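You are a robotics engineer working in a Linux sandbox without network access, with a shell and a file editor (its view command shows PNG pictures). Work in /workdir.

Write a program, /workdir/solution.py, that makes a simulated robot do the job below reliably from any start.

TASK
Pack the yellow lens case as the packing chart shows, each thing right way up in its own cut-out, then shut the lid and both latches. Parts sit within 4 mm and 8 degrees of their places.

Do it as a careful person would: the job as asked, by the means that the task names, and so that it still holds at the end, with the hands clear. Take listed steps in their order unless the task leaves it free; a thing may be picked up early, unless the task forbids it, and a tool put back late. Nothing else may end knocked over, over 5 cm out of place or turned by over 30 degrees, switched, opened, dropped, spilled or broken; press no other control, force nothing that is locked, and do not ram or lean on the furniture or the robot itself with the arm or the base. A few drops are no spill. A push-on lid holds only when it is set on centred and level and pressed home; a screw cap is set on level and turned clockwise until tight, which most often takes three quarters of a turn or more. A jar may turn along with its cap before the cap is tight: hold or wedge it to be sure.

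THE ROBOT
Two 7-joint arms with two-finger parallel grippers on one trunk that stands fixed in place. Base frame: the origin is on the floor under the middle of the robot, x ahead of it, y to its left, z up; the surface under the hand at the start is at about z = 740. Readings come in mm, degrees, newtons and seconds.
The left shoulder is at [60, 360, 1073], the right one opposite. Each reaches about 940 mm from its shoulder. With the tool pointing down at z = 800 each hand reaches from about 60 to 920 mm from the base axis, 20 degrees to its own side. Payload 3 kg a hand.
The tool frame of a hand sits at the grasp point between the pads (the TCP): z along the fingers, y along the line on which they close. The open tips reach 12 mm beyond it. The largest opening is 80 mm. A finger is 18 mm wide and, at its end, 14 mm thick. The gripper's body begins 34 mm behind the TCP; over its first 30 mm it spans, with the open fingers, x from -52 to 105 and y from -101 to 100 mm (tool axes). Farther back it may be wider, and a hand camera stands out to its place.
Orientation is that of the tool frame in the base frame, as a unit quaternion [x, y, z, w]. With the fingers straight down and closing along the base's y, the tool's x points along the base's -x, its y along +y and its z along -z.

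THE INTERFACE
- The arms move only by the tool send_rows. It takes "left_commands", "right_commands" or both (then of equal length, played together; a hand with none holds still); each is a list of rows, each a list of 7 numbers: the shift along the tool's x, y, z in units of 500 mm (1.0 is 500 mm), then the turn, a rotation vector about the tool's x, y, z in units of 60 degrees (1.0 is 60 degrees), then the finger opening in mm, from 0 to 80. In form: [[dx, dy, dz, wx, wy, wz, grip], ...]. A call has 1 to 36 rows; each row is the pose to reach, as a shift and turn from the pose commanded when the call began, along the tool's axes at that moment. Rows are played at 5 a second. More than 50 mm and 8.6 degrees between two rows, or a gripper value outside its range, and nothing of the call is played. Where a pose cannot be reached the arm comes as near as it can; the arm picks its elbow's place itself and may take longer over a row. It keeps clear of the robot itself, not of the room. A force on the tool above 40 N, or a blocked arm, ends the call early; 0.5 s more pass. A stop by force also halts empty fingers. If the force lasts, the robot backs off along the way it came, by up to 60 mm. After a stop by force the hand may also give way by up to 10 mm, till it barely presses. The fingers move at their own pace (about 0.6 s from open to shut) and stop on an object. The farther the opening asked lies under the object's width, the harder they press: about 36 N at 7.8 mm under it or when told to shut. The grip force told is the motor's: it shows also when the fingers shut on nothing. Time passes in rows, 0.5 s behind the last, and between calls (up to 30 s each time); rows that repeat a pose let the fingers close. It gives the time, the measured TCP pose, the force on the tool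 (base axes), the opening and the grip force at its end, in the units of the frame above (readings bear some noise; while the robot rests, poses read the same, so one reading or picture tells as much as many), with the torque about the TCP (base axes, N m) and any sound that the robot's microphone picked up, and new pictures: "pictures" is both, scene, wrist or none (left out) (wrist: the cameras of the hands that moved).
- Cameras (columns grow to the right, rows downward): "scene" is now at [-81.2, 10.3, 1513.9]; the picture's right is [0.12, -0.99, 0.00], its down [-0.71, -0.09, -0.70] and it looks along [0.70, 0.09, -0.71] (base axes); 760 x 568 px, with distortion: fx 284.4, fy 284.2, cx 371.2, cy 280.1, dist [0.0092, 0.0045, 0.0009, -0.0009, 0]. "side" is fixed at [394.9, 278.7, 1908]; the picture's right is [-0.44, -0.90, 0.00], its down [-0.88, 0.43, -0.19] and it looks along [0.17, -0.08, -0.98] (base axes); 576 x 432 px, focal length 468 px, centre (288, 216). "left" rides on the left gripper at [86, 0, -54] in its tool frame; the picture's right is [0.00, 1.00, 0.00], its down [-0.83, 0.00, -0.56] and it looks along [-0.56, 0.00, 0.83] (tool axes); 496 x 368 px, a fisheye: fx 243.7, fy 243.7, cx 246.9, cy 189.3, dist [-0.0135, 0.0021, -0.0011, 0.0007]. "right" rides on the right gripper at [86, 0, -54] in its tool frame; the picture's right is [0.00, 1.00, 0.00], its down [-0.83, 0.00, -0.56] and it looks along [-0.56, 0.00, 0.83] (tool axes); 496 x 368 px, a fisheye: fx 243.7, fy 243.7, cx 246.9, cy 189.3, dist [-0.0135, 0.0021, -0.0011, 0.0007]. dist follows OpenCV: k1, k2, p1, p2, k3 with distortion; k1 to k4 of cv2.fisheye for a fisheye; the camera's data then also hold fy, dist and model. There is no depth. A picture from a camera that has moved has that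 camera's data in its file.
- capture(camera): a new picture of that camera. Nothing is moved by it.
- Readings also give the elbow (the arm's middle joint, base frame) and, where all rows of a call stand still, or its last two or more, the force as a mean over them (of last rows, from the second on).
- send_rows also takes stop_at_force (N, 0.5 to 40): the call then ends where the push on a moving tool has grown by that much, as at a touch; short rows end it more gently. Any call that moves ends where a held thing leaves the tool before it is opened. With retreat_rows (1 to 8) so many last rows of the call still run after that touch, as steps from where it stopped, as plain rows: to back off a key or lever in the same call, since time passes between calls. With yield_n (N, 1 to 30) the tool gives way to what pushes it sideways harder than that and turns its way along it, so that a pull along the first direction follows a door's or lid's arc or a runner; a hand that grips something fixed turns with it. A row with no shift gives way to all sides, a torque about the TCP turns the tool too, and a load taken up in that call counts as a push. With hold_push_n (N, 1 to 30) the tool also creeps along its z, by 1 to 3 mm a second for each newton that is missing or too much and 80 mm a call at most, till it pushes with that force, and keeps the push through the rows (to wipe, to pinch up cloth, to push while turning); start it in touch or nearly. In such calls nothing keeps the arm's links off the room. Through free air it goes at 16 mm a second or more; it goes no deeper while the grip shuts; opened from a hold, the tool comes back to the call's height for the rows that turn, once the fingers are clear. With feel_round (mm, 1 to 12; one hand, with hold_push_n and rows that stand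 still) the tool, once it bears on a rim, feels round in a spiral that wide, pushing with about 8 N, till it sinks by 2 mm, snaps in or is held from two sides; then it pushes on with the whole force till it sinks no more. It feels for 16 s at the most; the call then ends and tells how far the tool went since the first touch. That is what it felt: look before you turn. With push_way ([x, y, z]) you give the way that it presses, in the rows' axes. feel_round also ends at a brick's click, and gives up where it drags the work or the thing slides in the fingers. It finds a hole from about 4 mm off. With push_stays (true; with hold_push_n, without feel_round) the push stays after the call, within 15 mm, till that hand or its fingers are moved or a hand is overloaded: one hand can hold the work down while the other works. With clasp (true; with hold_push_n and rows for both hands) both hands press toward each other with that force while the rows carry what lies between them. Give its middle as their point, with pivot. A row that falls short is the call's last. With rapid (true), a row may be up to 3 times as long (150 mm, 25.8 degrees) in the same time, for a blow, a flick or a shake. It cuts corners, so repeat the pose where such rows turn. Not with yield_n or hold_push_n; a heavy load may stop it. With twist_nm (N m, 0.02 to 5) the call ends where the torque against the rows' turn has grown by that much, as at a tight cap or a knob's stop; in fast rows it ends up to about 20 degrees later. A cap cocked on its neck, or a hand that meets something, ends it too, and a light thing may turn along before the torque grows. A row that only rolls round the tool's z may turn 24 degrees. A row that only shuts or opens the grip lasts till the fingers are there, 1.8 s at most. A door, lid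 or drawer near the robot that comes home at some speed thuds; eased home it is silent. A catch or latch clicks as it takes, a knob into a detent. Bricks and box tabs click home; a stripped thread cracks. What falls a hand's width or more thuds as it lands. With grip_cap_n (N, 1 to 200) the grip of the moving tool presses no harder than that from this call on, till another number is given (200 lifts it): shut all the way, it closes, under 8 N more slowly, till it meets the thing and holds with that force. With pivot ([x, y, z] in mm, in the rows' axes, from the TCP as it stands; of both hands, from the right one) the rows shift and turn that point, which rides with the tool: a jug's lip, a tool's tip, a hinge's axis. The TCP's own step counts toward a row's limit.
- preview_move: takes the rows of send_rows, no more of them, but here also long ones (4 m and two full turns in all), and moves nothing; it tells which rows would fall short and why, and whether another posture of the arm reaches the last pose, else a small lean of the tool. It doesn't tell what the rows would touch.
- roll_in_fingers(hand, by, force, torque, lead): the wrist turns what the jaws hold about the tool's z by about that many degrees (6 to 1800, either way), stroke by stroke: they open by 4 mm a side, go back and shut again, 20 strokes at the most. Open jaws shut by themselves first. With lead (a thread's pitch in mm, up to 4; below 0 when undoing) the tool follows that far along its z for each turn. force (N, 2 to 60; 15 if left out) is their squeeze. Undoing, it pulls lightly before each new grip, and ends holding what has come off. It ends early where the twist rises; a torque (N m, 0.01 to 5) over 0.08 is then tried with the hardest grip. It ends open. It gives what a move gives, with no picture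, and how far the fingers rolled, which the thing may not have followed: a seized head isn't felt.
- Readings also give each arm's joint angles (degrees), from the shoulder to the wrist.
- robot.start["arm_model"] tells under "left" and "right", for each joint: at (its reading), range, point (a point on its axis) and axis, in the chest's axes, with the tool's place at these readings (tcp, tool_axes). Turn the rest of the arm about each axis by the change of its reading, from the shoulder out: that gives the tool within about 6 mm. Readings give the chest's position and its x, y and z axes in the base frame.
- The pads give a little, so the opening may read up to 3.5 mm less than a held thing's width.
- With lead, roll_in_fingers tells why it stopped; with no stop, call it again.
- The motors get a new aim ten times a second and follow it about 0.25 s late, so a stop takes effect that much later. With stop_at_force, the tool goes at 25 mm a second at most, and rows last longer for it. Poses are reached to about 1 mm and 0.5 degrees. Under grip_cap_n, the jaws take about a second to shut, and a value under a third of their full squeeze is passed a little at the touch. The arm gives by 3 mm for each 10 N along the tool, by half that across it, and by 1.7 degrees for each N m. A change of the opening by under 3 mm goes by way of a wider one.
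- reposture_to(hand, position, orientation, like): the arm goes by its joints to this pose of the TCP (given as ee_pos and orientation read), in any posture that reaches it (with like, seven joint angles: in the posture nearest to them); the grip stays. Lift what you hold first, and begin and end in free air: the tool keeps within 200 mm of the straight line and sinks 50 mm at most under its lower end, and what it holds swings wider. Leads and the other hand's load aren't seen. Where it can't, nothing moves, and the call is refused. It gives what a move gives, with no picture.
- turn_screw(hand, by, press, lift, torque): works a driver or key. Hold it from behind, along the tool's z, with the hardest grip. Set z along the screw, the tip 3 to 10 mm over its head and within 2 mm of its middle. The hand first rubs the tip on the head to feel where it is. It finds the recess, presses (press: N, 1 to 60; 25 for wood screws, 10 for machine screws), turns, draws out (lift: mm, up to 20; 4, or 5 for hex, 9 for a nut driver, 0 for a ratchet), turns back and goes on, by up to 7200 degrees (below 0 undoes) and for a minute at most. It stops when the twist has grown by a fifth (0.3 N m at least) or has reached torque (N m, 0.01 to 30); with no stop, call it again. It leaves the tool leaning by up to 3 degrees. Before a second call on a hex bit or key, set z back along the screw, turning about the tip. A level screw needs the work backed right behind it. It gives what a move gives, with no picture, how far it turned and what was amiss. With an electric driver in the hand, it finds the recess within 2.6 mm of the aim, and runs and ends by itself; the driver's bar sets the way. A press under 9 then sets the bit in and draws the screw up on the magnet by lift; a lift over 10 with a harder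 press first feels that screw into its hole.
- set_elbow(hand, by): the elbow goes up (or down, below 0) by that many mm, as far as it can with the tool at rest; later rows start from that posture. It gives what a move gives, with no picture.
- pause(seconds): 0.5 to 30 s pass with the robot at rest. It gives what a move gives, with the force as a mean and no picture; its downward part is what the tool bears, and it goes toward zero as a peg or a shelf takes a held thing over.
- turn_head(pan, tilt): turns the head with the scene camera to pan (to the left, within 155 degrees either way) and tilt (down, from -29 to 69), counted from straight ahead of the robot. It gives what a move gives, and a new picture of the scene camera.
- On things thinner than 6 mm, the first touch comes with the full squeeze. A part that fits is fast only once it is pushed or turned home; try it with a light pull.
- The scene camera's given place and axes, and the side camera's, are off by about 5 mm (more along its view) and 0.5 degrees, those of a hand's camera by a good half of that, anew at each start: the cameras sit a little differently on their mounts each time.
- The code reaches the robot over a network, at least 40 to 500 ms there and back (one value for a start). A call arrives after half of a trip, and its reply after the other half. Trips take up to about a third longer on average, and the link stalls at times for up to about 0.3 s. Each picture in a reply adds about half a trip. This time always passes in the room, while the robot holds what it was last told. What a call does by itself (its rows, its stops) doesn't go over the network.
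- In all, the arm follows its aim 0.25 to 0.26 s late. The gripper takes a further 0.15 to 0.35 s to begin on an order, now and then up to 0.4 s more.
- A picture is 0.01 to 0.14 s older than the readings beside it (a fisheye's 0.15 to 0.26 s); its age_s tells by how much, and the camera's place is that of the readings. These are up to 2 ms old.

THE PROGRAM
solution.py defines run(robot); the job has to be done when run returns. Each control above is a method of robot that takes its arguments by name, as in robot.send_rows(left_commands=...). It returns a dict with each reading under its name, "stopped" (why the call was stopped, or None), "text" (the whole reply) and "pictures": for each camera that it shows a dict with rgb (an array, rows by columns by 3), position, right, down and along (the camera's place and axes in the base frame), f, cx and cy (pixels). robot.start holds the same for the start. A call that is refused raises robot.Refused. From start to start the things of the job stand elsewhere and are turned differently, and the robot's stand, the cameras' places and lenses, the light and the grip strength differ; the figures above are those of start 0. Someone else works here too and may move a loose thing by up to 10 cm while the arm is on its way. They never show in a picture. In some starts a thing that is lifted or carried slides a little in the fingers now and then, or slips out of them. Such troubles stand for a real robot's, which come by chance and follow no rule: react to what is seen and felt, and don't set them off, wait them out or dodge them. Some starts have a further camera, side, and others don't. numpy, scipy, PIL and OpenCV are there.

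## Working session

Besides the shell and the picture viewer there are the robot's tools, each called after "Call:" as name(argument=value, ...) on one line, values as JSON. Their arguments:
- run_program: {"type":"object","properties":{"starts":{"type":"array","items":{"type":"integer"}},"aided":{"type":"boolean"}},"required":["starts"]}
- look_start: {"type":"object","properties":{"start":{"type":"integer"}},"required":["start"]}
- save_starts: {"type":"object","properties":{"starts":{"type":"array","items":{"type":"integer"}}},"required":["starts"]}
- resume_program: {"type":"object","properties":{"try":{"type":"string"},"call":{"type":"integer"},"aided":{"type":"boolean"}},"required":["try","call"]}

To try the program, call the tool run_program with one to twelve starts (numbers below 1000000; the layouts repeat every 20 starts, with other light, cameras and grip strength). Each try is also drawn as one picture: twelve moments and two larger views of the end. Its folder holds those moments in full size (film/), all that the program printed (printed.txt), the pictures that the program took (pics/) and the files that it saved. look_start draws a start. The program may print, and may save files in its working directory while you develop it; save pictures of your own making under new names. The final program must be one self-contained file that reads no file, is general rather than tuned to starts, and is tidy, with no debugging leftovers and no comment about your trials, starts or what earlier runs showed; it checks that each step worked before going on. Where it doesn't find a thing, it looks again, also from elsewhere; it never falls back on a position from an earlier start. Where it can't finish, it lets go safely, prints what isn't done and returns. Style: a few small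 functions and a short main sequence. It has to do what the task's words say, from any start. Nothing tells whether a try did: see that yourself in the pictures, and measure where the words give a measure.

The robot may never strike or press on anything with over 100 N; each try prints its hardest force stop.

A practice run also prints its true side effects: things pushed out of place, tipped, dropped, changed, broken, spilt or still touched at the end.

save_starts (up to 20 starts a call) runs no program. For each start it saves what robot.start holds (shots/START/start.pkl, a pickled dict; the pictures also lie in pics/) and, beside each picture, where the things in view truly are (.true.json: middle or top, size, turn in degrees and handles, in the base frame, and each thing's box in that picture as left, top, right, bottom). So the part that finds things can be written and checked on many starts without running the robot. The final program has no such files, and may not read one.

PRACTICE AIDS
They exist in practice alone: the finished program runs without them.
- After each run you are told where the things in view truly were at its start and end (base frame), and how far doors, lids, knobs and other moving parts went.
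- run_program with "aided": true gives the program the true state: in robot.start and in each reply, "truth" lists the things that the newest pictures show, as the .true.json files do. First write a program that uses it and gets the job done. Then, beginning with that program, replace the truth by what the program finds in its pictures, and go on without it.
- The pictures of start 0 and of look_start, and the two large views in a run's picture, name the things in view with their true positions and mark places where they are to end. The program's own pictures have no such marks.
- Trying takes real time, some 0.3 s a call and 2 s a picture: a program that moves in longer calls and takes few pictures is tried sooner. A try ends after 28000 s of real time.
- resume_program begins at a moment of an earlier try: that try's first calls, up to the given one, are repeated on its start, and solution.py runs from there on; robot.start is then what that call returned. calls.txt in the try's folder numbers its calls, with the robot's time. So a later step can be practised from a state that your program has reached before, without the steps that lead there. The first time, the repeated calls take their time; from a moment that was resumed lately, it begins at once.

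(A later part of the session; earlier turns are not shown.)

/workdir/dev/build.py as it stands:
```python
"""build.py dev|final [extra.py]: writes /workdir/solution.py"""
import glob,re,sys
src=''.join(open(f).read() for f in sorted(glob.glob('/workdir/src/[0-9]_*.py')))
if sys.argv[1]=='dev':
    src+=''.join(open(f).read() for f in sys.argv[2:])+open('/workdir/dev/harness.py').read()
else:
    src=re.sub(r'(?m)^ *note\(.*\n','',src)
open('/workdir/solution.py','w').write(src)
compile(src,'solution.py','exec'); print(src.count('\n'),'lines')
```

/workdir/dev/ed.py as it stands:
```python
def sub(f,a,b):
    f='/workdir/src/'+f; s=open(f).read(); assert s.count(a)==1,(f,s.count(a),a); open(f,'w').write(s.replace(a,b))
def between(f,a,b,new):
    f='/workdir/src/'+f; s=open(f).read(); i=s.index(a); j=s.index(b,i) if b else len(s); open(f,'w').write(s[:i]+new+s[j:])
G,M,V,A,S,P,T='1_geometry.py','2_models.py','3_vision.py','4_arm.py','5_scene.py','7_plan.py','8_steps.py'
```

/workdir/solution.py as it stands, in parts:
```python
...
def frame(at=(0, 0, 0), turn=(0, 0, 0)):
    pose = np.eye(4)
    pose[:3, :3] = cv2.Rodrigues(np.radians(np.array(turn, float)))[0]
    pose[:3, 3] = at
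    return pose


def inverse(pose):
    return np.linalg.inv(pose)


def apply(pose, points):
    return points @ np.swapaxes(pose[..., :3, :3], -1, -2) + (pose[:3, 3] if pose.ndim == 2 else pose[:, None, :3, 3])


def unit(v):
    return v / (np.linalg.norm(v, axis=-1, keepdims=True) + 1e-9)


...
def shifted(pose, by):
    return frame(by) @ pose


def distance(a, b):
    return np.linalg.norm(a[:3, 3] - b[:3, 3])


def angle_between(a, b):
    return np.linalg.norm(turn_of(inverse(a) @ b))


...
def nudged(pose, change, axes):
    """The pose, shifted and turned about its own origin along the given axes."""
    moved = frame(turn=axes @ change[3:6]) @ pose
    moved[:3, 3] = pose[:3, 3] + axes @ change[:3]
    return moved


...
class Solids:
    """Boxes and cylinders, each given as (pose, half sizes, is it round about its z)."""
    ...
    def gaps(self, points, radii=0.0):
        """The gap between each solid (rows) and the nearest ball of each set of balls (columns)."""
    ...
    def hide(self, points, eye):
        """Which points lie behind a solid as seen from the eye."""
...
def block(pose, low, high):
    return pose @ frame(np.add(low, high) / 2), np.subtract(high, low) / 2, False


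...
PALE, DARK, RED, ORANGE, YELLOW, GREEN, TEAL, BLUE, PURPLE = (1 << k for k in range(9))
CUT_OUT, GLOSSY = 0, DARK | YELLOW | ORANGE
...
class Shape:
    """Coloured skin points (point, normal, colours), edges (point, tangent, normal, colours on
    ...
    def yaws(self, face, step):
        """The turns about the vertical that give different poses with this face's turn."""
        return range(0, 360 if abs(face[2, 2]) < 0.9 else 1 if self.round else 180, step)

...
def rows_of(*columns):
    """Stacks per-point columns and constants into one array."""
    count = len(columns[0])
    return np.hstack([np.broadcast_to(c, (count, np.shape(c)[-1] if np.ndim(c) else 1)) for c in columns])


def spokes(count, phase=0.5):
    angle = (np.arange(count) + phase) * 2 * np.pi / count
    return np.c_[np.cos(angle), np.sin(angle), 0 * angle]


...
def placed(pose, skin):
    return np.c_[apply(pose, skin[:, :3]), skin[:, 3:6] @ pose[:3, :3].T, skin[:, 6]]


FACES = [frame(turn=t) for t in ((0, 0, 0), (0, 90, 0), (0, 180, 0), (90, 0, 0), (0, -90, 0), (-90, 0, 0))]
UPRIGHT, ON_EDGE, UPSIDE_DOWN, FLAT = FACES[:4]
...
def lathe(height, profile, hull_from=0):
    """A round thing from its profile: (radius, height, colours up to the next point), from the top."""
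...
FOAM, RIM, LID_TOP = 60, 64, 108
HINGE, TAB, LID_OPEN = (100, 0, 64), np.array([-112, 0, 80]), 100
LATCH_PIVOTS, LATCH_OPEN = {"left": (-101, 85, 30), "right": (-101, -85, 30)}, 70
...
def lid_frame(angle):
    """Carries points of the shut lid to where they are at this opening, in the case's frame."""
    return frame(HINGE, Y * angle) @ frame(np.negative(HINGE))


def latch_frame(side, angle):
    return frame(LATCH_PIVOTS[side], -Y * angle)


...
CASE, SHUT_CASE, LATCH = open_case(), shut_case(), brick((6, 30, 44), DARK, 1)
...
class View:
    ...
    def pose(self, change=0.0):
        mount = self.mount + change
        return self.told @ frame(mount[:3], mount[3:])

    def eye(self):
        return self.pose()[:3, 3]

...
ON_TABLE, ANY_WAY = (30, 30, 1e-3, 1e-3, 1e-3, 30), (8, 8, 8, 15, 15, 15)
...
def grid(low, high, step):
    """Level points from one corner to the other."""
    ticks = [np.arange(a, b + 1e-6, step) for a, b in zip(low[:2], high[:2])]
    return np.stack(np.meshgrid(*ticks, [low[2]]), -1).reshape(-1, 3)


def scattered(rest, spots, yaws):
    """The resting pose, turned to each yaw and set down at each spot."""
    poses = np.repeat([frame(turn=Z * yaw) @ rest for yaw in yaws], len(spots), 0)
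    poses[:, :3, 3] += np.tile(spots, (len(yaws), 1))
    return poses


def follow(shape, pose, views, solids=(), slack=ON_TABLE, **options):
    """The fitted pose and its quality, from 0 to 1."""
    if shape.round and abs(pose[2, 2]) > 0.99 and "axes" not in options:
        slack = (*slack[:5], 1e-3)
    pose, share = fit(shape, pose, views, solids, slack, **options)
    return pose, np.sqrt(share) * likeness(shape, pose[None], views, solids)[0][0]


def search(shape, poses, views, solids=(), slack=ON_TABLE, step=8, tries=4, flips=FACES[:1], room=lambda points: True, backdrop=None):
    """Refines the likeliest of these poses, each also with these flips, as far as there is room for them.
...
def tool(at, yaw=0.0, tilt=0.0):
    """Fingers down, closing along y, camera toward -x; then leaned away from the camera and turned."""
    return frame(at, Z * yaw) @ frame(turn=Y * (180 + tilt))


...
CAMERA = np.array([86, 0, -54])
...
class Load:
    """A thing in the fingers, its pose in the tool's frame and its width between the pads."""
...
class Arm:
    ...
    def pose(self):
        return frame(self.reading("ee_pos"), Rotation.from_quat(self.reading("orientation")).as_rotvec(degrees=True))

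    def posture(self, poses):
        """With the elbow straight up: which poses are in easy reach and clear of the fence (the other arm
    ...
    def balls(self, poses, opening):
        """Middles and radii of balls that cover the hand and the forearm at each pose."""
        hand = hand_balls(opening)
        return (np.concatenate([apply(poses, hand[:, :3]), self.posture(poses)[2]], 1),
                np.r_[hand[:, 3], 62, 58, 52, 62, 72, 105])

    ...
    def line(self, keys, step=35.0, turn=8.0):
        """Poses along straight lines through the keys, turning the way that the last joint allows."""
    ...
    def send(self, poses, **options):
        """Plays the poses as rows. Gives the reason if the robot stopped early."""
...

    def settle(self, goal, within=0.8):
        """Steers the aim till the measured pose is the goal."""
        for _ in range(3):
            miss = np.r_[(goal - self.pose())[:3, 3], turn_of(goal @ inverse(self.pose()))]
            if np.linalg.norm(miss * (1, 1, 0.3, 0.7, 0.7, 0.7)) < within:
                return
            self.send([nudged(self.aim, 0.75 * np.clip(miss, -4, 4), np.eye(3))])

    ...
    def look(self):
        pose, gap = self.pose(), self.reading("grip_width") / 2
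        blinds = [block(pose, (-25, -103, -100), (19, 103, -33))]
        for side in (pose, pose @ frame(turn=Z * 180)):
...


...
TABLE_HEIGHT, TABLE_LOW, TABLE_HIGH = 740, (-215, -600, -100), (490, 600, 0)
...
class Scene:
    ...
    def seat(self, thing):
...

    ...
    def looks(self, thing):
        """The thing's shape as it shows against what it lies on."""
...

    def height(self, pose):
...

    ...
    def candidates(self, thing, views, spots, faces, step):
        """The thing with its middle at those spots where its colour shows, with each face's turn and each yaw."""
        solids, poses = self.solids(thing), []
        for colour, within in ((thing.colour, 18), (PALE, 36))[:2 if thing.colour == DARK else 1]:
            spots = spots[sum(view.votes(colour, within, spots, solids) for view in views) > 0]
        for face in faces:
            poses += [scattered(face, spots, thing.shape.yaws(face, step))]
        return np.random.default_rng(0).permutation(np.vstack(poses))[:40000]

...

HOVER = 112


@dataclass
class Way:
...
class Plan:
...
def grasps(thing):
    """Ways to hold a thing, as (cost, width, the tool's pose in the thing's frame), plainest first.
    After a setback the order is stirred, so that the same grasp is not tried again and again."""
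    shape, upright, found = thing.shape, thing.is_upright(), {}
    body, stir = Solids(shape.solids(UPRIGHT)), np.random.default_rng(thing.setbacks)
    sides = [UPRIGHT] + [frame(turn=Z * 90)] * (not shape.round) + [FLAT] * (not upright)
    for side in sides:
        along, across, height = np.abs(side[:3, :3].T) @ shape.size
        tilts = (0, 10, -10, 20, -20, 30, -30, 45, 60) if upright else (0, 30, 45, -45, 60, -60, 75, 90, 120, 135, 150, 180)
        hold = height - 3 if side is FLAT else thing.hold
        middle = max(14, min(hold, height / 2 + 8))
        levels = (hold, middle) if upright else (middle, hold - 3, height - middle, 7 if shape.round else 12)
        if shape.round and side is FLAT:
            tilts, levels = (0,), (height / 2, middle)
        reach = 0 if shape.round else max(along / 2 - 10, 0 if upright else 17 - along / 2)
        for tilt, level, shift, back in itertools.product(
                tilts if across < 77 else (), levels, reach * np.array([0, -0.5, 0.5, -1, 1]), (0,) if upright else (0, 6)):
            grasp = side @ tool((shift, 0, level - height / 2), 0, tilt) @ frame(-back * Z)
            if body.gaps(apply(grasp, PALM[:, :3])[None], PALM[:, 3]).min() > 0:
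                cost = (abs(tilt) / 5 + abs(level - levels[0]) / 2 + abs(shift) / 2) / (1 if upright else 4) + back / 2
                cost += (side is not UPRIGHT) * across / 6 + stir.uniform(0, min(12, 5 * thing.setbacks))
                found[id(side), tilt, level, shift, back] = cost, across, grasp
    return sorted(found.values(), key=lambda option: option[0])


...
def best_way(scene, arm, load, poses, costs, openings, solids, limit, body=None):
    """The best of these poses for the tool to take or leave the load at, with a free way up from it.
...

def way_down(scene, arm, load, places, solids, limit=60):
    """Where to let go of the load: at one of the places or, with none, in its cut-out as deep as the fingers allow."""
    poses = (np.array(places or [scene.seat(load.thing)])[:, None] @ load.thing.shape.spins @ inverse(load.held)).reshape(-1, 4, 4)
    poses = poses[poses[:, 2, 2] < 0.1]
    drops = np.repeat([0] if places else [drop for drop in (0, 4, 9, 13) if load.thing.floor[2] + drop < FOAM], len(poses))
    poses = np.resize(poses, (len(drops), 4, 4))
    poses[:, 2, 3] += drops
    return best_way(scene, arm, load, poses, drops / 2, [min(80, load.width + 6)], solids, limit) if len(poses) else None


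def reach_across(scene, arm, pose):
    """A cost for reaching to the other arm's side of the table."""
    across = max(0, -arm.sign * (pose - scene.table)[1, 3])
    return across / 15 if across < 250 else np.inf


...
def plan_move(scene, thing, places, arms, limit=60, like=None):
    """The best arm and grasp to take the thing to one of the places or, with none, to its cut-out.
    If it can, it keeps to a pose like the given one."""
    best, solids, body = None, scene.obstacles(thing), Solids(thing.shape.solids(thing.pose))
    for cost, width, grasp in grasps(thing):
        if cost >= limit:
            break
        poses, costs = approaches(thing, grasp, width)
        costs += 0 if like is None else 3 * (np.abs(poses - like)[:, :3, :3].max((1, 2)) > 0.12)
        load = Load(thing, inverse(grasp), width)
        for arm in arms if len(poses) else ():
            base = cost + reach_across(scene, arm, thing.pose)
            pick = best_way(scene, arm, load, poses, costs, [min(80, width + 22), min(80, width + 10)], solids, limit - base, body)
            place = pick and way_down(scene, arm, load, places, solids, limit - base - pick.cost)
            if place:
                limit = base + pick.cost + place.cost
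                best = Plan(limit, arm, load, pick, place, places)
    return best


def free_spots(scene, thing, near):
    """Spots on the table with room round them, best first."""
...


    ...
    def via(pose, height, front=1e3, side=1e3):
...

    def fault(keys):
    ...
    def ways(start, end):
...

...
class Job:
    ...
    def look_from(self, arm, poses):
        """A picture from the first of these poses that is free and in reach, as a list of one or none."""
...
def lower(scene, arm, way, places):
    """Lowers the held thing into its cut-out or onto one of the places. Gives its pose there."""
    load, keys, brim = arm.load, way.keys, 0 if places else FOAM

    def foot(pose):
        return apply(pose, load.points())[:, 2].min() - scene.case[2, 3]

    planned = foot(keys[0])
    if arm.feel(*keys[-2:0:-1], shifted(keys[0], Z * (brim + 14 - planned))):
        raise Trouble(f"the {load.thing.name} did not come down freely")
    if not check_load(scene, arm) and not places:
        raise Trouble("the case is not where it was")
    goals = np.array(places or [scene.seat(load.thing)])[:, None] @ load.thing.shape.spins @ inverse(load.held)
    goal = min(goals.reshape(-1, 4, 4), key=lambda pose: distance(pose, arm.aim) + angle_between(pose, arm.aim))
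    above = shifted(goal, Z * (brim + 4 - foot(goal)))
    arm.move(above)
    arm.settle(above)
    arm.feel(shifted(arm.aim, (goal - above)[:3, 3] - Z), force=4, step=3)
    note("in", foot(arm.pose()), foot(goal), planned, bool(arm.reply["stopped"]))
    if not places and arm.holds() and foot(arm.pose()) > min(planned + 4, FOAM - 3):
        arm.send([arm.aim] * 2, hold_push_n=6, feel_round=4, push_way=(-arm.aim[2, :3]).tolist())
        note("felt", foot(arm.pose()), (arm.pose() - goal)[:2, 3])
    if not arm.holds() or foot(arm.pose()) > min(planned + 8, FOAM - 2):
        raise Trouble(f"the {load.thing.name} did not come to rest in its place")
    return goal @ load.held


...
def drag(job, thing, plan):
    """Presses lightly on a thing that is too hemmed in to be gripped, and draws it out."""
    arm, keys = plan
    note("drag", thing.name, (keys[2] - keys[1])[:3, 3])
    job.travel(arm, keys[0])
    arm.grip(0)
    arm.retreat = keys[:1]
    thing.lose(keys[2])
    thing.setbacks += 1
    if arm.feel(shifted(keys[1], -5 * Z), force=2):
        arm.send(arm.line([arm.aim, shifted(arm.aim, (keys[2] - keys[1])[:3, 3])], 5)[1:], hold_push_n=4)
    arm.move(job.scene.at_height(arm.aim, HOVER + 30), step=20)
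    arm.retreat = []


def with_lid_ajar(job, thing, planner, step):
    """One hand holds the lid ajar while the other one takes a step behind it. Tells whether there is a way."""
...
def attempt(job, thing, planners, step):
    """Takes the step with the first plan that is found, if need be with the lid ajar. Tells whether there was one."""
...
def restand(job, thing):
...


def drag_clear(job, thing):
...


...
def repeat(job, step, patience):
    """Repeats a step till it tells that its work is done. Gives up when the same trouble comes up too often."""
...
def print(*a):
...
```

```bash
cd /workdir; python3 - <<'E'
exec(open('/workdir/dev/ed.py').read())
sub(A,'''    def settle(self, goal, within=0.8):''','''    def press(self, poses, force, **options):
        """Plays the poses while the hand presses straight down."""
        self.send(poses, hold_push_n=force, push_way=(-self.aim[2, :3]).tolist(), **options)

    def settle(self, goal, within=0.8):''')
sub(T,'''arm.send([arm.aim] * 2, hold_push_n=6, feel_round=4, push_way=(-arm.aim[2, :3]).tolist())''','''arm.press([arm.aim] * 2, 6, feel_round=4)''')
sub(T,'''arm.send(arm.line([arm.aim, shifted(arm.aim, (keys[2] - keys[1])[:3, 3])], 5)[1:], hold_push_n=4)''','''arm.press(arm.line([arm.aim, shifted(arm.aim, (keys[2] - keys[1])[:3, 3])], 5)[1:], 4)''')
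E
python3 dev/build.py final; python3 -m pyflakes solution.py 2>&1 | head; python3 -m pycodestyle --version 2>&1 | head -1; awk 'length>120{c++} END{print c}' solution.py; awk 'length>120{print FILENAME":"FNR": "length": "$0}' src/*.py | grep -v "note(" | cut -c1-220
```

```text
1759 lines
python3.13: No module named pyflakes
python3.13: No module named pycodestyle
51
src/1_geometry.py:88: 124:             out = np.array([np.hypot(x, y) - half[0], z - half[2]] if is_round else [x - half[0], y - half[1], z - half[2]])
src/2_models.py:6: 122: HUES = ((13, RED, 0.24), (33, ORANGE, 0.38), (70, YELLOW, 0.38), (150, GREEN, 0.19), (192, TEAL, 0.24), (250, BLUE, 0.28),
src/2_models.py:125: 132:     return lathe(76, [(0, 76, GLOSSY), (18, 76, PALE), (23, 76, DARK | PALE), (25, 74, DARK | PALE), (25, 70, PALE), (25, 54, ring),
src/2_models.py:138: 137: WIDE = lathe(60, [(0, 60, GLOSSY | PALE), (20.2, 60, RED), (26, 60, RED | DARK), (27.6, 59, RED | DARK), (28, 55.5, RED), (28, 41, DARK),
src/2_models.py:142: 121: FISHEYE = lathe(50, [(0, 50, GLOSSY | PALE), (16.2, 50, BLUE), (21, 50, BLUE), (22.5, 48, BLUE), (22.5, 24, BLUE | DARK),
src/2_models.py:197: 128:     return Shape((190, 280, 64), np.vstack([body, rows_of(rim, Z, YELLOW), placed(lid_frame(LID_OPEN), lid)]), np.vstack(edges))
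src/3_vision.py:84: 126:     groups, glancing = (colours[:, None] == np.unique(colours)).astype(float), np.where(colours & GLOSSY == GLOSSY, 0.45, 0.1)
src/3_vision.py:90: 129:         weight = shown * np.maximum((unit(ray) * normals).sum(-1) - glancing, 0) * (view.focal[0] / np.linalg.norm(ray, axis=-1))
src/3_vision.py:173: 134:             step = -np.linalg.solve(slopes.T * weights @ slopes + np.diag(stiffness), slopes.T @ (weights * miss) + stiffness * prior)
src/3_vision.py:202: 134: def search(shape, poses, views, solids=(), slack=ON_TABLE, step=8, tries=4, flips=FACES[:1], room=lambda points: True, backdrop=None):
src/3_vision.py:219: 133:             near = np.array([nudged(pose, change, np.eye(3)) for change in [0 * spread, *chance.normal(0, size * spread, (150, 6))]])
src/3_vision.py:241: 132:     return max((pose @ frame(turn=Y * turn) for turn in range(0, 360, 90 if shape.size[0] == shape.size[2] else 180)), key=paleness)
src/4_arm.py:91: 125:         balls = [wrist + inward * aside - forearm * back for aside, back in ((0, 0), (85, 0), (75, 80), (45, 170), (0, 270))]
src/4_arm.py:148: 129:                 hand=self.side, position=pose[:3, 3].tolist(), orientation=Rotation.from_matrix(pose[:3, :3]).as_quat().tolist(),
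src/4_arm.py:184: 134:             blinds += [block(side, (-11, gap - 0.5, -12), (11, gap + 16, 13.5)), block(side, (-12, gap + 2, -40), (12, gap + 29, -8))]
src/5_scene.py:56: 123:         return [block(self.case @ latch_frame(side, 0 if side in self.latched else LATCH_OPEN), (-6, -18, -8), (8, 18, 62))
src/5_scene.py:79: 134:         """A test of whether there is room for each set of a thing's inner points: off the case or on it, even in an empty cut-out."""
src/5_scene.py:108: 134:         spots = grid((300, -400, TABLE_HEIGHT), (900, 400), 20) if first else self.case[:3, 3] + grid((-120, -120, 0), (120, 120), 15)
src/5_scene.py:110: 144:         found = [(*search(shape, poses, views, step=16, tries=3), lid) for shape, lid in ((CASE, LID_OPEN), (SHUT_CASE, 0))[:1 if first else 2]]
src/5_scene.py:143: 130:         return quality * (quality > 0.45 and (np.abs(pose - seat)[:3, 3] < (4.5, 4.5, 9)).all() and angle_between(pose, seat) < 7)
src/5_scene.py:155: 121:         """Searches the table, or just near a pose, for a thing with that face's turn. Gives its pose and the quality."""
src/5_scene.py:161: 157:         return search(thing.shape, self.candidates(thing, views, spots[room(spots[:, None])], [face], 15), views, self.solids(thing), flips=flips, room=room)
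src/5_scene.py:172: 126:         """Searches on the case or round it, or just near a pose, for a thing at any slant. Gives its pose and the quality."""
src/5_scene.py:178: 123:         found = [search(shape, poses, views, self.solids(thing), ANY_WAY, tries=8, flips=[UPRIGHT, UPSIDE_DOWN], room=room,
src/7_plan.py:32: 124:         tilts = (0, 10, -10, 20, -20, 30, -30, 45, 60) if upright else (0, 30, 45, -45, 60, -60, 75, 90, 120, 135, 150, 180)
src/7_plan.py:40: 124:                 tilts if across < 77 else (), levels, reach * np.array([0, -0.5, 0.5, -1, 1]), (0,) if upright else (0, 6)):
src/7_plan.py:67: 138:         for cost, k, slide in sorted((totals[k] + abs(slide) / 8, k, slide) for k in np.flatnonzero(free) for slide in (0, 45, -45))[:30]:
src/7_plan.py:82: 131:     poses = (np.array(places or [scene.seat(load.thing)])[:, None] @ load.thing.shape.spins @ inverse(load.held)).reshape(-1, 4, 4)
src/7_plan.py:84: 123:     drops = np.repeat([0] if places else [drop for drop in (0, 4, 9, 13) if load.thing.floor[2] + drop < FOAM], len(poses))
src/7_plan.py:87: 121:     return best_way(scene, arm, load, poses, drops / 2, [min(80, load.width + 6)], solids, limit) if len(poses) else None
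src/7_plan.py:101: 131:     poses, costs = np.vstack([poses @ frame(turn=X * askew) for askew in askews]), np.repeat(np.abs(askews)**0.5 * 2.5, len(poses))
src/7_plan.py:123: 131:             pick = best_way(scene, arm, load, poses, costs, [min(80, width + 22), min(80, width + 10)], solids, limit - base, body)
src/7_plan.py:171: 127:     """Strokes for a thing as (merit, spot on its top, stroke, the thing's motion). The merit is in the room, the reach and the
src/7_plan.py:178: 122:     for way, length in itertools.product(spokes(16, 0) @ np.array([axis, np.cross(Z, axis), Z]), (30, 60, 100, 150, 220)):
src/7_plan.py:181: 142:         ends = [0.25 * top.mean(0) + 0.75 * top[k] for k in {(top @ way).argmax(), *[(top @ np.cross(Z, way) * s).argmax() for s in (1, -1)]}]
src/7_plan.py:188: 121:             outside = max((-140 - x) / 2, abs(y) - 400, min(np.linalg.norm(end - arm.shoulder) for arm in arms) - 860, 0)
src/7_plan.py:199: 127:         tilts = [tilt for tilt in (0, -20, 20, -40, 40) if abs(tilt) < limit and (gaps > np.minimum(gaps[:, :1] - 1, 3)).all()]
src/7_plan.py:200: 135:         for tilt, arm, yaw in itertools.product(tilts, arms[::1 if (spot + stroke)[1] > scene.table[1, 3] else -1], range(0, 360, 15)):
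src/7_plan.py:228: 126:         return min((shifted(pose, 60 * way) for way in spokes(8, 0)), key=lambda step: fault([pose, step, via(step, 340)[0]]))
src/7_plan.py:243: 130:         keys = min([keys, *ways(aside(arm.aim), goal), *ways(arm.aim, aside(goal)), *ways(aside(arm.aim), aside(goal))], key=cost)
src/8_steps.py:50: 128:             poses = poses[arm.posture(poses)[0] & (solids.gaps(*arm.balls(poses, opening)).min(0) > 8)] if len(poses) else poses
src/8_steps.py:76: 129:             views += self.look_from(arm, poses[~Solids(self.scene.solids()).hide(apply(poses, CAMERA[None])[:, 0], pose[:3, 3])])
src/8_steps.py:97: 132:         pose, quality = follow(CASE, scene.case, views, slack=(10, 10, 0.2, 1e-3, 1e-3, 5), reaches=(8, 4, 2, 1, 1), calibrate=True)
src/8_steps.py:106: 123:     """Looks at the case from close by, and finds it anew if it has been moved or its lid has swung. Gives the pictures."""
src/8_steps.py:175: 134:     shape, views, solids = scene.looks(thing), [arm.look()], scene.solids(thing, foam=RIM if scene.height(thing.pose) > RIM else FOAM)
src/8_steps.py:218: 131:     """Looks at the held thing, which may have slid along the pads or turned on them. Tells whether the case shows in its place."""
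src/8_steps.py:308: 124:     poses = np.array([shifted(arm.aim, spot + 180 * Z - arm.aim[:3, 3]) for spot in free_spots(scene, thing, arm.aim)[:40]])
src/8_steps.py:370: 122:     return (thing.pose - job.scene.case)[0, 3] > 50 and any(with_lid_ajar(job, thing, planner, step) for planner in tried)
src/8_steps.py:378: 121:     return thing.setbacks < 15 and attempt(job, thing, [partial(plan_drag, job.scene, thing)], partial(drag, job, thing))
src/8_steps.py:392: 129:         if any(restand(job, thing) for thing in group) or group is not fallen and any(drag_clear(job, thing) for thing in group):
src/8_steps.py:439: 135:         poses = np.array([job.scene.case @ tool(spot(angle), 0, tilt) for angle, tilt in zip(angles, np.linspace(*ends, len(angles)))])
```

```bash
cd /workdir; cp -r src /tmp/src_023; python3 - <<'E'
exec(open('/workdir/dev/ed.py').read())
sub(G,'''            out = np.array([np.hypot(x, y) - half[0], z - half[2]] if is_round else [x - half[0], y - half[1], z - half[2]])
''','''            sideways = [np.hypot(x, y) - half[0]] if is_round else [x - half[0], y - half[1]]
            out = np.array([*sideways, z - half[2]])
''')
sub(M,'''HUES = ((13, RED, 0.24), (33, ORANGE, 0.38), (70, YELLOW, 0.38), (150, GREEN, 0.19), (192, TEAL, 0.24), (250, BLUE, 0.28),
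        (330, PURPLE, 0.19), (361, RED, 0.24))''','''HUES = ((13, RED, 0.24), (33, ORANGE, 0.38), (70, YELLOW, 0.38), (150, GREEN, 0.19),
        (192, TEAL, 0.24), (250, BLUE, 0.28), (330, PURPLE, 0.19), (361, RED, 0.24))''')
sub(M,'''    return lathe(76, [(0, 76, GLOSSY), (18, 76, PALE), (23, 76, DARK | PALE), (25, 74, DARK | PALE), (25, 70, PALE), (25, 54, ring),
                      (25, 20, band), (23.5, 9, DARK | PALE), (20.5, 9, DARK), (20.5, 0, DARK), (0, 0, DARK)])''','''    return lathe(76, [(0, 76, GLOSSY), (18, 76, PALE), (23, 76, DARK | PALE), (25, 74, DARK | PALE), (25, 70, PALE),
                      (25, 54, ring), (25, 20, band), (23.5, 9, DARK | PALE), (20.5, 9, DARK), (20.5, 0, DARK),
                      (0, 0, DARK)])''')
sub(M,'''WIDE = lathe(60, [(0, 60, GLOSSY | PALE), (20.2, 60, RED), (26, 60, RED | DARK), (27.6, 59, RED | DARK), (28, 55.5, RED), (28, 41, DARK),
                  (28, 16, DARK), (26.5, 8, DARK), (22.5, 0, DARK), (0, 0, DARK)])''','''WIDE = lathe(60, [(0, 60, GLOSSY | PALE), (20.2, 60, RED), (26, 60, RED | DARK), (27.6, 59, RED | DARK),
                  (28, 55.5, RED), (28, 41, DARK), (28, 16, DARK), (26.5, 8, DARK), (22.5, 0, DARK), (0, 0, DARK)])''')
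sub(M,'''FISHEYE = lathe(50, [(0, 50, GLOSSY | PALE), (16.2, 50, BLUE), (21, 50, BLUE), (22.5, 48, BLUE), (22.5, 24, BLUE | DARK),
                     (22.5, 14, BLUE), (21.3, 7, DARK), (18, 0, DARK), (0, 0, DARK)])''','''FISHEYE = lathe(50, [(0, 50, GLOSSY | PALE), (16.2, 50, BLUE), (21, 50, BLUE), (22.5, 48, BLUE),
                     (22.5, 24, BLUE | DARK), (22.5, 14, BLUE), (21.3, 7, DARK), (18, 0, DARK), (0, 0, DARK)])''')
sub(M,'''    return Shape((190, 280, 64), np.vstack([body, rows_of(rim, Z, YELLOW), placed(lid_frame(LID_OPEN), lid)]), np.vstack(edges))
''','''    skin = np.vstack([body, rows_of(rim, Z, YELLOW), placed(lid_frame(LID_OPEN), lid)])
    return Shape((190, 280, 64), skin, np.vstack(edges))
''')
sub(V,'''    groups, glancing = (colours[:, None] == np.unique(colours)).astype(float), np.where(colours & GLOSSY == GLOSSY, 0.45, 0.1)
''','''    groups = (colours[:, None] == np.unique(colours)).astype(float)
    glancing = np.where(colours & GLOSSY == GLOSSY, 0.45, 0.1)
''')
sub(V,'''        weight = shown * np.maximum((unit(ray) * normals).sum(-1) - glancing, 0) * (view.focal[0] / np.linalg.norm(ray, axis=-1))
''','''        facing = np.maximum((unit(ray) * normals).sum(-1) - glancing, 0)
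        weight = shown * facing * (view.focal[0] / np.linalg.norm(ray, axis=-1))
''')
sub(V,'''            step = -np.linalg.solve(slopes.T * weights @ slopes + np.diag(stiffness), slopes.T @ (weights * miss) + stiffness * prior)
''','''            step = -np.linalg.solve(slopes.T * weights @ slopes + np.diag(stiffness),
                                    slopes.T @ (weights * miss) + stiffness * prior)
''')
sub(V,'''def search(shape, poses, views, solids=(), slack=ON_TABLE, step=8, tries=4, flips=FACES[:1], room=lambda points: True, backdrop=None):''','''def search(shape, poses, views, solids=(), slack=ON_TABLE, step=8, tries=4, flips=(UPRIGHT,),
           room=lambda points: True, backdrop=None):''')
sub(V,'''            near = np.array([nudged(pose, change, np.eye(3)) for change in [0 * spread, *chance.normal(0, size * spread, (150, 6))]])
''','''            changes = [0 * spread, *chance.normal(0, size * spread, (150, 6))]
            near = np.array([nudged(pose, change, np.eye(3)) for change in changes])
''')
sub(V,'''    return max((pose @ frame(turn=Y * turn) for turn in range(0, 360, 90 if shape.size[0] == shape.size[2] else 180)), key=paleness)
''','''    turns = range(0, 360, 90 if shape.size[0] == shape.size[2] else 180)
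    return max((pose @ frame(turn=Y * turn) for turn in turns), key=paleness)
''')
sub(A,'''        balls = [wrist + inward * aside - forearm * back for aside, back in ((0, 0), (85, 0), (75, 80), (45, 170), (0, 270))]
''','''        balls = [wrist + inward * aside - forearm * back
                 for aside, back in ((0, 0), (85, 0), (75, 80), (45, 170), (0, 270))]
''')
sub(A,'''                hand=self.side, position=pose[:3, 3].tolist(), orientation=Rotation.from_matrix(pose[:3, :3]).as_quat().tolist(),
                like=self.posture(pose[None])[1][0].tolist())''','''                hand=self.side, position=pose[:3, 3].tolist(), like=self.posture(pose[None])[1][0].tolist(),
                orientation=Rotation.from_matrix(pose[:3, :3]).as_quat().tolist())''')
sub(A,'''            blinds += [block(side, (-11, gap - 0.5, -12), (11, gap + 16, 13.5)), block(side, (-12, gap + 2, -40), (12, gap + 29, -8))]
''','''            blinds += [block(side, (-11, gap - 0.5, -12), (11, gap + 16, 13.5)),
                       block(side, (-12, gap + 2, -40), (12, gap + 29, -8))]
''')
sub(S,'''        return [block(self.case @ latch_frame(side, 0 if side in self.latched else LATCH_OPEN), (-6, -18, -8), (8, 18, 62))
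                for side in LATCH_PIVOTS]
''','''        poses = [self.case @ latch_frame(side, 0 if side in self.latched else LATCH_OPEN) for side in LATCH_PIVOTS]
        return [block(pose, (-6, -18, -8), (8, 18, 62)) for pose in poses]
''')
sub(S,'''        """A test of whether there is room for each set of a thing's inner points: off the case or on it, even in an empty cut-out."""''','''        """A test of whether there is room for each set of a thing's inner points: off the case or on it,
        even in an empty cut-out."""''')
sub(S,'''        spots = grid((300, -400, TABLE_HEIGHT), (900, 400), 20) if first else self.case[:3, 3] + grid((-120, -120, 0), (120, 120), 15)
        poses = scattered(UPRIGHT, spots, range(-40, 41, 10))
        found = [(*search(shape, poses, views, step=16, tries=3), lid) for shape, lid in ((CASE, LID_OPEN), (SHUT_CASE, 0))[:1 if first else 2]]
''','''        spots = (grid((300, -400, TABLE_HEIGHT), (900, 400), 20) if first
                 else self.case[:3, 3] + grid((-120, -120, 0), (120, 120), 15))
        poses = scattered(UPRIGHT, spots, range(-40, 41, 10))
        found = [(*search(shape, poses, views, step=16, tries=3), lid)
                 for shape, lid in ((CASE, LID_OPEN), (SHUT_CASE, 0))[:1 if first else 2]]
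''')
sub(S,'''        return quality * (quality > 0.45 and (np.abs(pose - seat)[:3, 3] < (4.5, 4.5, 9)).all() and angle_between(pose, seat) < 7)
''','''        in_place = (np.abs(pose - seat)[:3, 3] < (4.5, 4.5, 9)).all() and angle_between(pose, seat) < 7
        return quality * (quality > 0.45 and in_place)
''')
sub(S,'''"""Searches the table, or just near a pose, for a thing with that face's turn. Gives its pose and the quality."""''','''"""Searches the table, or just near a pose, for a thing with that face's turn. Gives pose and quality."""''')
sub(S,'''        return search(thing.shape, self.candidates(thing, views, spots[room(spots[:, None])], [face], 15), views, self.solids(thing), flips=flips, room=room)
''','''        poses = self.candidates(thing, views, spots[room(spots[:, None])], [face], 15)
        return search(thing.shape, poses, views, self.solids(thing), flips=flips, room=room)
''')
sub(S,'''"""Searches on the case or round it, or just near a pose, for a thing at any slant. Gives its pose and the quality."""''','''"""Searches on the case or round it, or just near a pose, for a thing at any slant. Gives pose and quality."""''')
sub(S,'''        found = [search(shape, poses, views, self.solids(thing), ANY_WAY, tries=8, flips=[UPRIGHT, UPSIDE_DOWN], room=room,
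                        backdrop=self.backdrop if on_case else None)]''','''        found = [search(shape, poses, views, self.solids(thing), ANY_WAY, tries=8, flips=[UPRIGHT, UPSIDE_DOWN],
                        room=room, backdrop=self.backdrop if on_case else None)]''')
sub(S,'''        for face in faces:
            poses += [scattered(face, spots, thing.shape.yaws(face, step))]
''','''        poses = [scattered(face, spots, thing.shape.yaws(face, step)) for face in faces]
''')
sub(S,'''        solids, poses = self.solids(thing), []
''','''        solids = self.solids(thing)
''')
sub(P,'''HOVER = 112
''','''HOVER = 112
STANDING_TILTS = (0, 10, -10, 20, -20, 30, -30, 45, 60)
LYING_TILTS = (0, 30, 45, -45, 60, -60, 75, 90, 120, 135, 150, 180)
''')
sub(P,'''        tilts = (0, 10, -10, 20, -20, 30, -30, 45, 60) if upright else (0, 30, 45, -45, 60, -60, 75, 90, 120, 135, 150, 180)
''','''        tilts = STANDING_TILTS if upright else LYING_TILTS
''')
sub(P,'''        for tilt, level, shift, back in itertools.product(
                tilts if across < 77 else (), levels, reach * np.array([0, -0.5, 0.5, -1, 1]), (0,) if upright else (0, 6)):
''','''        shifts, backs = reach * np.array([0, -0.5, 0.5, -1, 1]), (0,) if upright else (0, 6)
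        for tilt, level, shift, back in itertools.product(tilts if across < 77 else (), levels, shifts, backs):
''')
sub(P,'''        for cost, k, slide in sorted((totals[k] + abs(slide) / 8, k, slide) for k in np.flatnonzero(free) for slide in (0, 45, -45))[:30]:
''','''        options = [(totals[k] + abs(slide) / 8, k, slide) for k in np.flatnonzero(free) for slide in (0, 45, -45)]
        for cost, k, slide in sorted(options)[:30]:
''')
between(P,'def way_down(','def reach_across(','''def release_poses(scene, load, places):
    """The tool's poses that have the load at one of the places or, with none, in its cut-out."""
    goals = np.array(places or [scene.seat(load.thing)])[:, None] @ load.thing.shape.spins
    return (goals @ inverse(load.held)).reshape(-1, 4, 4)


def way_down(scene, arm, load, places, solids, limit=60):
    """Where to let go of the load: at one of the places or, with none, in its cut-out as deep as the fingers allow."""
    poses = release_poses(scene, load, places)
    poses = poses[poses[:, 2, 2] < 0.1]
    if not len(poses):
        return None
    drops = [0] if places else [drop for drop in (0, 4, 9, 13) if load.thing.floor[2] + drop < FOAM]
    poses, drops = np.tile(poses, (len(drops), 1, 1)), np.repeat(drops, len(poses))
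    poses[:, 2, 3] += drops
    return best_way(scene, arm, load, poses, drops / 2, [min(80, load.width + 6)], solids, limit)


''')
sub(T,'''    goals = np.array(places or [scene.seat(load.thing)])[:, None] @ load.thing.shape.spins @ inverse(load.held)
    goal = min(goals.reshape(-1, 4, 4), key=lambda pose: distance(pose, arm.aim) + angle_between(pose, arm.aim))
''','''    goal = min(release_poses(scene, load, places),
               key=lambda pose: distance(pose, arm.aim) + angle_between(pose, arm.aim))
''')
sub(P,'''    poses, costs = np.vstack([poses @ frame(turn=X * askew) for askew in askews]), np.repeat(np.abs(askews)**0.5 * 2.5, len(poses))
''','''    costs = np.repeat(np.abs(askews)**0.5 * 2.5, len(poses))
    poses = np.vstack([poses @ frame(turn=X * askew) for askew in askews])
''')
sub(P,'''        load = Load(thing, inverse(grasp), width)
''','''        load, openings = Load(thing, inverse(grasp), width), [min(80, width + 22), min(80, width + 10)]
''')
sub(P,'''poses, costs, [min(80, width + 22), min(80, width + 10)], solids, limit - base, body)''','''poses, costs, openings, solids, limit - base, body)''')
sub(P,'''    """Strokes for a thing as (merit, spot on its top, stroke, the thing's motion). The merit is in the room, the reach and the
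    free grasps at the end. A round thing that lies slides along its axis, but rolls across it for a short way only."""''','''    """Strokes for a thing as (merit, spot on its top, stroke, the thing's motion). The merit is in the room,
    the reach and the free grasps at the end. A round thing that lies slides along its axis, but rolls across
    it for a short way only."""''')
sub(P,'''    for way, length in itertools.product(spokes(16, 0) @ np.array([axis, np.cross(Z, axis), Z]), (30, 60, 100, 150, 220)):
''','''    ways = spokes(16, 0) @ np.array([axis, np.cross(Z, axis), Z])
    for way, length in itertools.product(ways, (30, 60, 100, 150, 220)):
''')
sub(P,'''        ends = [0.25 * top.mean(0) + 0.75 * top[k] for k in {(top @ way).argmax(), *[(top @ np.cross(Z, way) * s).argmax() for s in (1, -1)]}]
''','''        farthest = {(top @ side).argmax() for side in (way, np.cross(Z, way), np.cross(way, Z))}
        ends = [0.25 * top.mean(0) + 0.75 * top[k] for k in farthest]
''')
sub(P,'''            outside = max((-140 - x) / 2, abs(y) - 400, min(np.linalg.norm(end - arm.shoulder) for arm in arms) - 860, 0)
''','''            reach = min(np.linalg.norm(end - arm.shoulder) for arm in arms)
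            outside = max((-140 - x) / 2, abs(y) - 400, reach - 860, 0)
''')
sub(P,'''        tilts = [tilt for tilt in (0, -20, 20, -40, 40) if abs(tilt) < limit and (gaps > np.minimum(gaps[:, :1] - 1, 3)).all()]
        for tilt, arm, yaw in itertools.product(tilts, arms[::1 if (spot + stroke)[1] > scene.table[1, 3] else -1], range(0, 360, 15)):
''','''        if not (gaps > np.minimum(gaps[:, :1] - 1, 3)).all():
            continue
        tilts = [tilt for tilt in (0, -20, 20, -40, 40) if abs(tilt) < limit]
        nearest_first = arms[::1 if (spot + stroke)[1] > scene.table[1, 3] else -1]
        for tilt, arm, yaw in itertools.product(tilts, nearest_first, range(0, 360, 15)):
''')
sub(P,'''        return min((shifted(pose, 60 * way) for way in spokes(8, 0)), key=lambda step: fault([pose, step, via(step, 340)[0]]))
''','''        steps = [shifted(pose, 60 * way) for way in spokes(8, 0)]
        return min(steps, key=lambda step: fault([pose, step, via(step, 340)[0]]))
''')
sub(P,'''        keys = min([keys, *ways(aside(arm.aim), goal), *ways(arm.aim, aside(goal)), *ways(aside(arm.aim), aside(goal))], key=cost)
''','''        start, end = aside(arm.aim), aside(goal)
        keys = min([keys, *ways(start, goal), *ways(arm.aim, end), *ways(start, end)], key=cost)
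''')
sub(T,'''            poses = poses[arm.posture(poses)[0] & (solids.gaps(*arm.balls(poses, opening)).min(0) > 8)] if len(poses) else poses
''','''            if len(poses):
                poses = poses[arm.posture(poses)[0] & (solids.gaps(*arm.balls(poses, opening)).min(0) > 8)]
''')
sub(T,'''            views += self.look_from(arm, poses[~Solids(self.scene.solids()).hide(apply(poses, CAMERA[None])[:, 0], pose[:3, 3])])
''','''            hidden = Solids(self.scene.solids()).hide(apply(poses, CAMERA[None])[:, 0], pose[:3, 3])
            views += self.look_from(arm, poses[~hidden])
''')
sub(T,'''        pose, quality = follow(CASE, scene.case, views, slack=(10, 10, 0.2, 1e-3, 1e-3, 5), reaches=(8, 4, 2, 1, 1), calibrate=True)
''','''        pose, quality = follow(CASE, scene.case, views, slack=(10, 10, 0.2, 1e-3, 1e-3, 5),
                               reaches=(8, 4, 2, 1, 1), calibrate=True)
''')
sub(T,'''"""Looks at the case from close by, and finds it anew if it has been moved or its lid has swung. Gives the pictures."""''','''"""Looks at the case from close by, and finds it anew if it or its lid has moved. Gives the pictures."""''')
sub(T,'''    shape, views, solids = scene.looks(thing), [arm.look()], scene.solids(thing, foam=RIM if scene.height(thing.pose) > RIM else FOAM)
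''','''    shape, views = scene.looks(thing), [arm.look()]
    solids = scene.solids(thing, foam=RIM if scene.height(thing.pose) > RIM else FOAM)
''')
sub(T,'''    """Looks at the held thing, which may have slid along the pads or turned on them. Tells whether the case shows in its place."""''','''    """Looks at the held thing, which may have slid along the pads or turned on them.
    Tells whether the case shows in its place."""''')
sub(T,'''    poses = np.array([shifted(arm.aim, spot + 180 * Z - arm.aim[:3, 3]) for spot in free_spots(scene, thing, arm.aim)[:40]])
''','''    spots = free_spots(scene, thing, arm.aim)[:40]
    poses = np.array([shifted(arm.aim, spot + 180 * Z - arm.aim[:3, 3]) for spot in spots])
''')
sub(T,'''    return (thing.pose - job.scene.case)[0, 3] > 50 and any(with_lid_ajar(job, thing, planner, step) for planner in tried)
''','''    near_lid = (thing.pose - job.scene.case)[0, 3] > 50
    return near_lid and any(with_lid_ajar(job, thing, planner, step) for planner in tried)
''')
sub(T,'''    return thing.setbacks < 15 and attempt(job, thing, [partial(plan_drag, job.scene, thing)], partial(drag, job, thing))
''','''    planner = partial(plan_drag, job.scene, thing)
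    return thing.setbacks < 15 and attempt(job, thing, [planner], partial(drag, job, thing))
''')
sub(T,'''        if any(restand(job, thing) for thing in group) or group is not fallen and any(drag_clear(job, thing) for thing in group):
            return None
''','''        if any(restand(job, thing) for thing in group):
            return None
        if group is not fallen and any(drag_clear(job, thing) for thing in group):
            return None
''')
sub(T,'''        poses = np.array([job.scene.case @ tool(spot(angle), 0, tilt) for angle, tilt in zip(angles, np.linspace(*ends, len(angles)))])
''','''        poses = np.array([job.scene.case @ tool(spot(angle), 0, tilt)
                          for angle, tilt in zip(angles, np.linspace(*ends, len(angles)))])
''')
E
python3 dev/build.py final; awk 'length>120{print FNR": "length": "$0}' solution.py
python3 - <<'E'
import ast,re,collections
s=open('/workdir/solution.py').read(); t=ast.parse(s)
loads=collections.Counter(n.id for n in ast.walk(t) if isinstance(n,ast.Name) and isinstance(n.ctx,ast.Load))
attrs=collections.Counter(n.attr for n in ast.walk(t) if isinstance(n,ast.Attribute) and isinstance(n.ctx,ast.Load))
for n in ast.walk(t):
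    if isinstance(n,(ast.FunctionDef,ast.ClassDef)) and not loads[n.name] and not attrs[n.name] and not n.name.startswith('__'): print('unused def',n.name)
    if isinstance(n,ast.Attribute) and isinstance(n.ctx,ast.Store) and not attrs[n.attr]: print('unused attr',n.attr)
    if isinstance(n,(ast.Import,ast.ImportFrom)):
        for a in n.names:
            if not loads[a.asname or a.name]: print('unused import',a.name)
    if isinstance(n,ast.FunctionDef):
        l={m.id for m in ast.walk(n) if isinstance(m,ast.Name) and isinstance(m.ctx,ast.Load)}
        for m in ast.walk(n):
            if isinstance(m,ast.Name) and isinstance(m.ctx,ast.Store) and m.id not in l and m.id!='_': print('unused local',n.name,m.id)
            if isinstance(m,ast.arg) and m.arg not in l and m.arg!='self': print('unused arg',n.name,m.arg)
        if n.end_lineno-n.lineno>28: print('long',n.name,n.end_lineno-n.lineno)
for n in t.body:
    if isinstance(n,ast.Assign):
        for m in ast.walk(n):
            if isinstance(m,ast.Name) and isinstance(m.ctx,ast.Store) and not loads[m.id]: print('unused global',m.id)
print(re.findall(r'.*(?:note|open\(|truth|pickle|start \d|trial|debug).*',s))
E
```

```text
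1806 lines
unused arg search points
long route 38
unused def run
unused attr picture
['        """Forgets the thing\'s pose, and notes where to look for it first."""']
```

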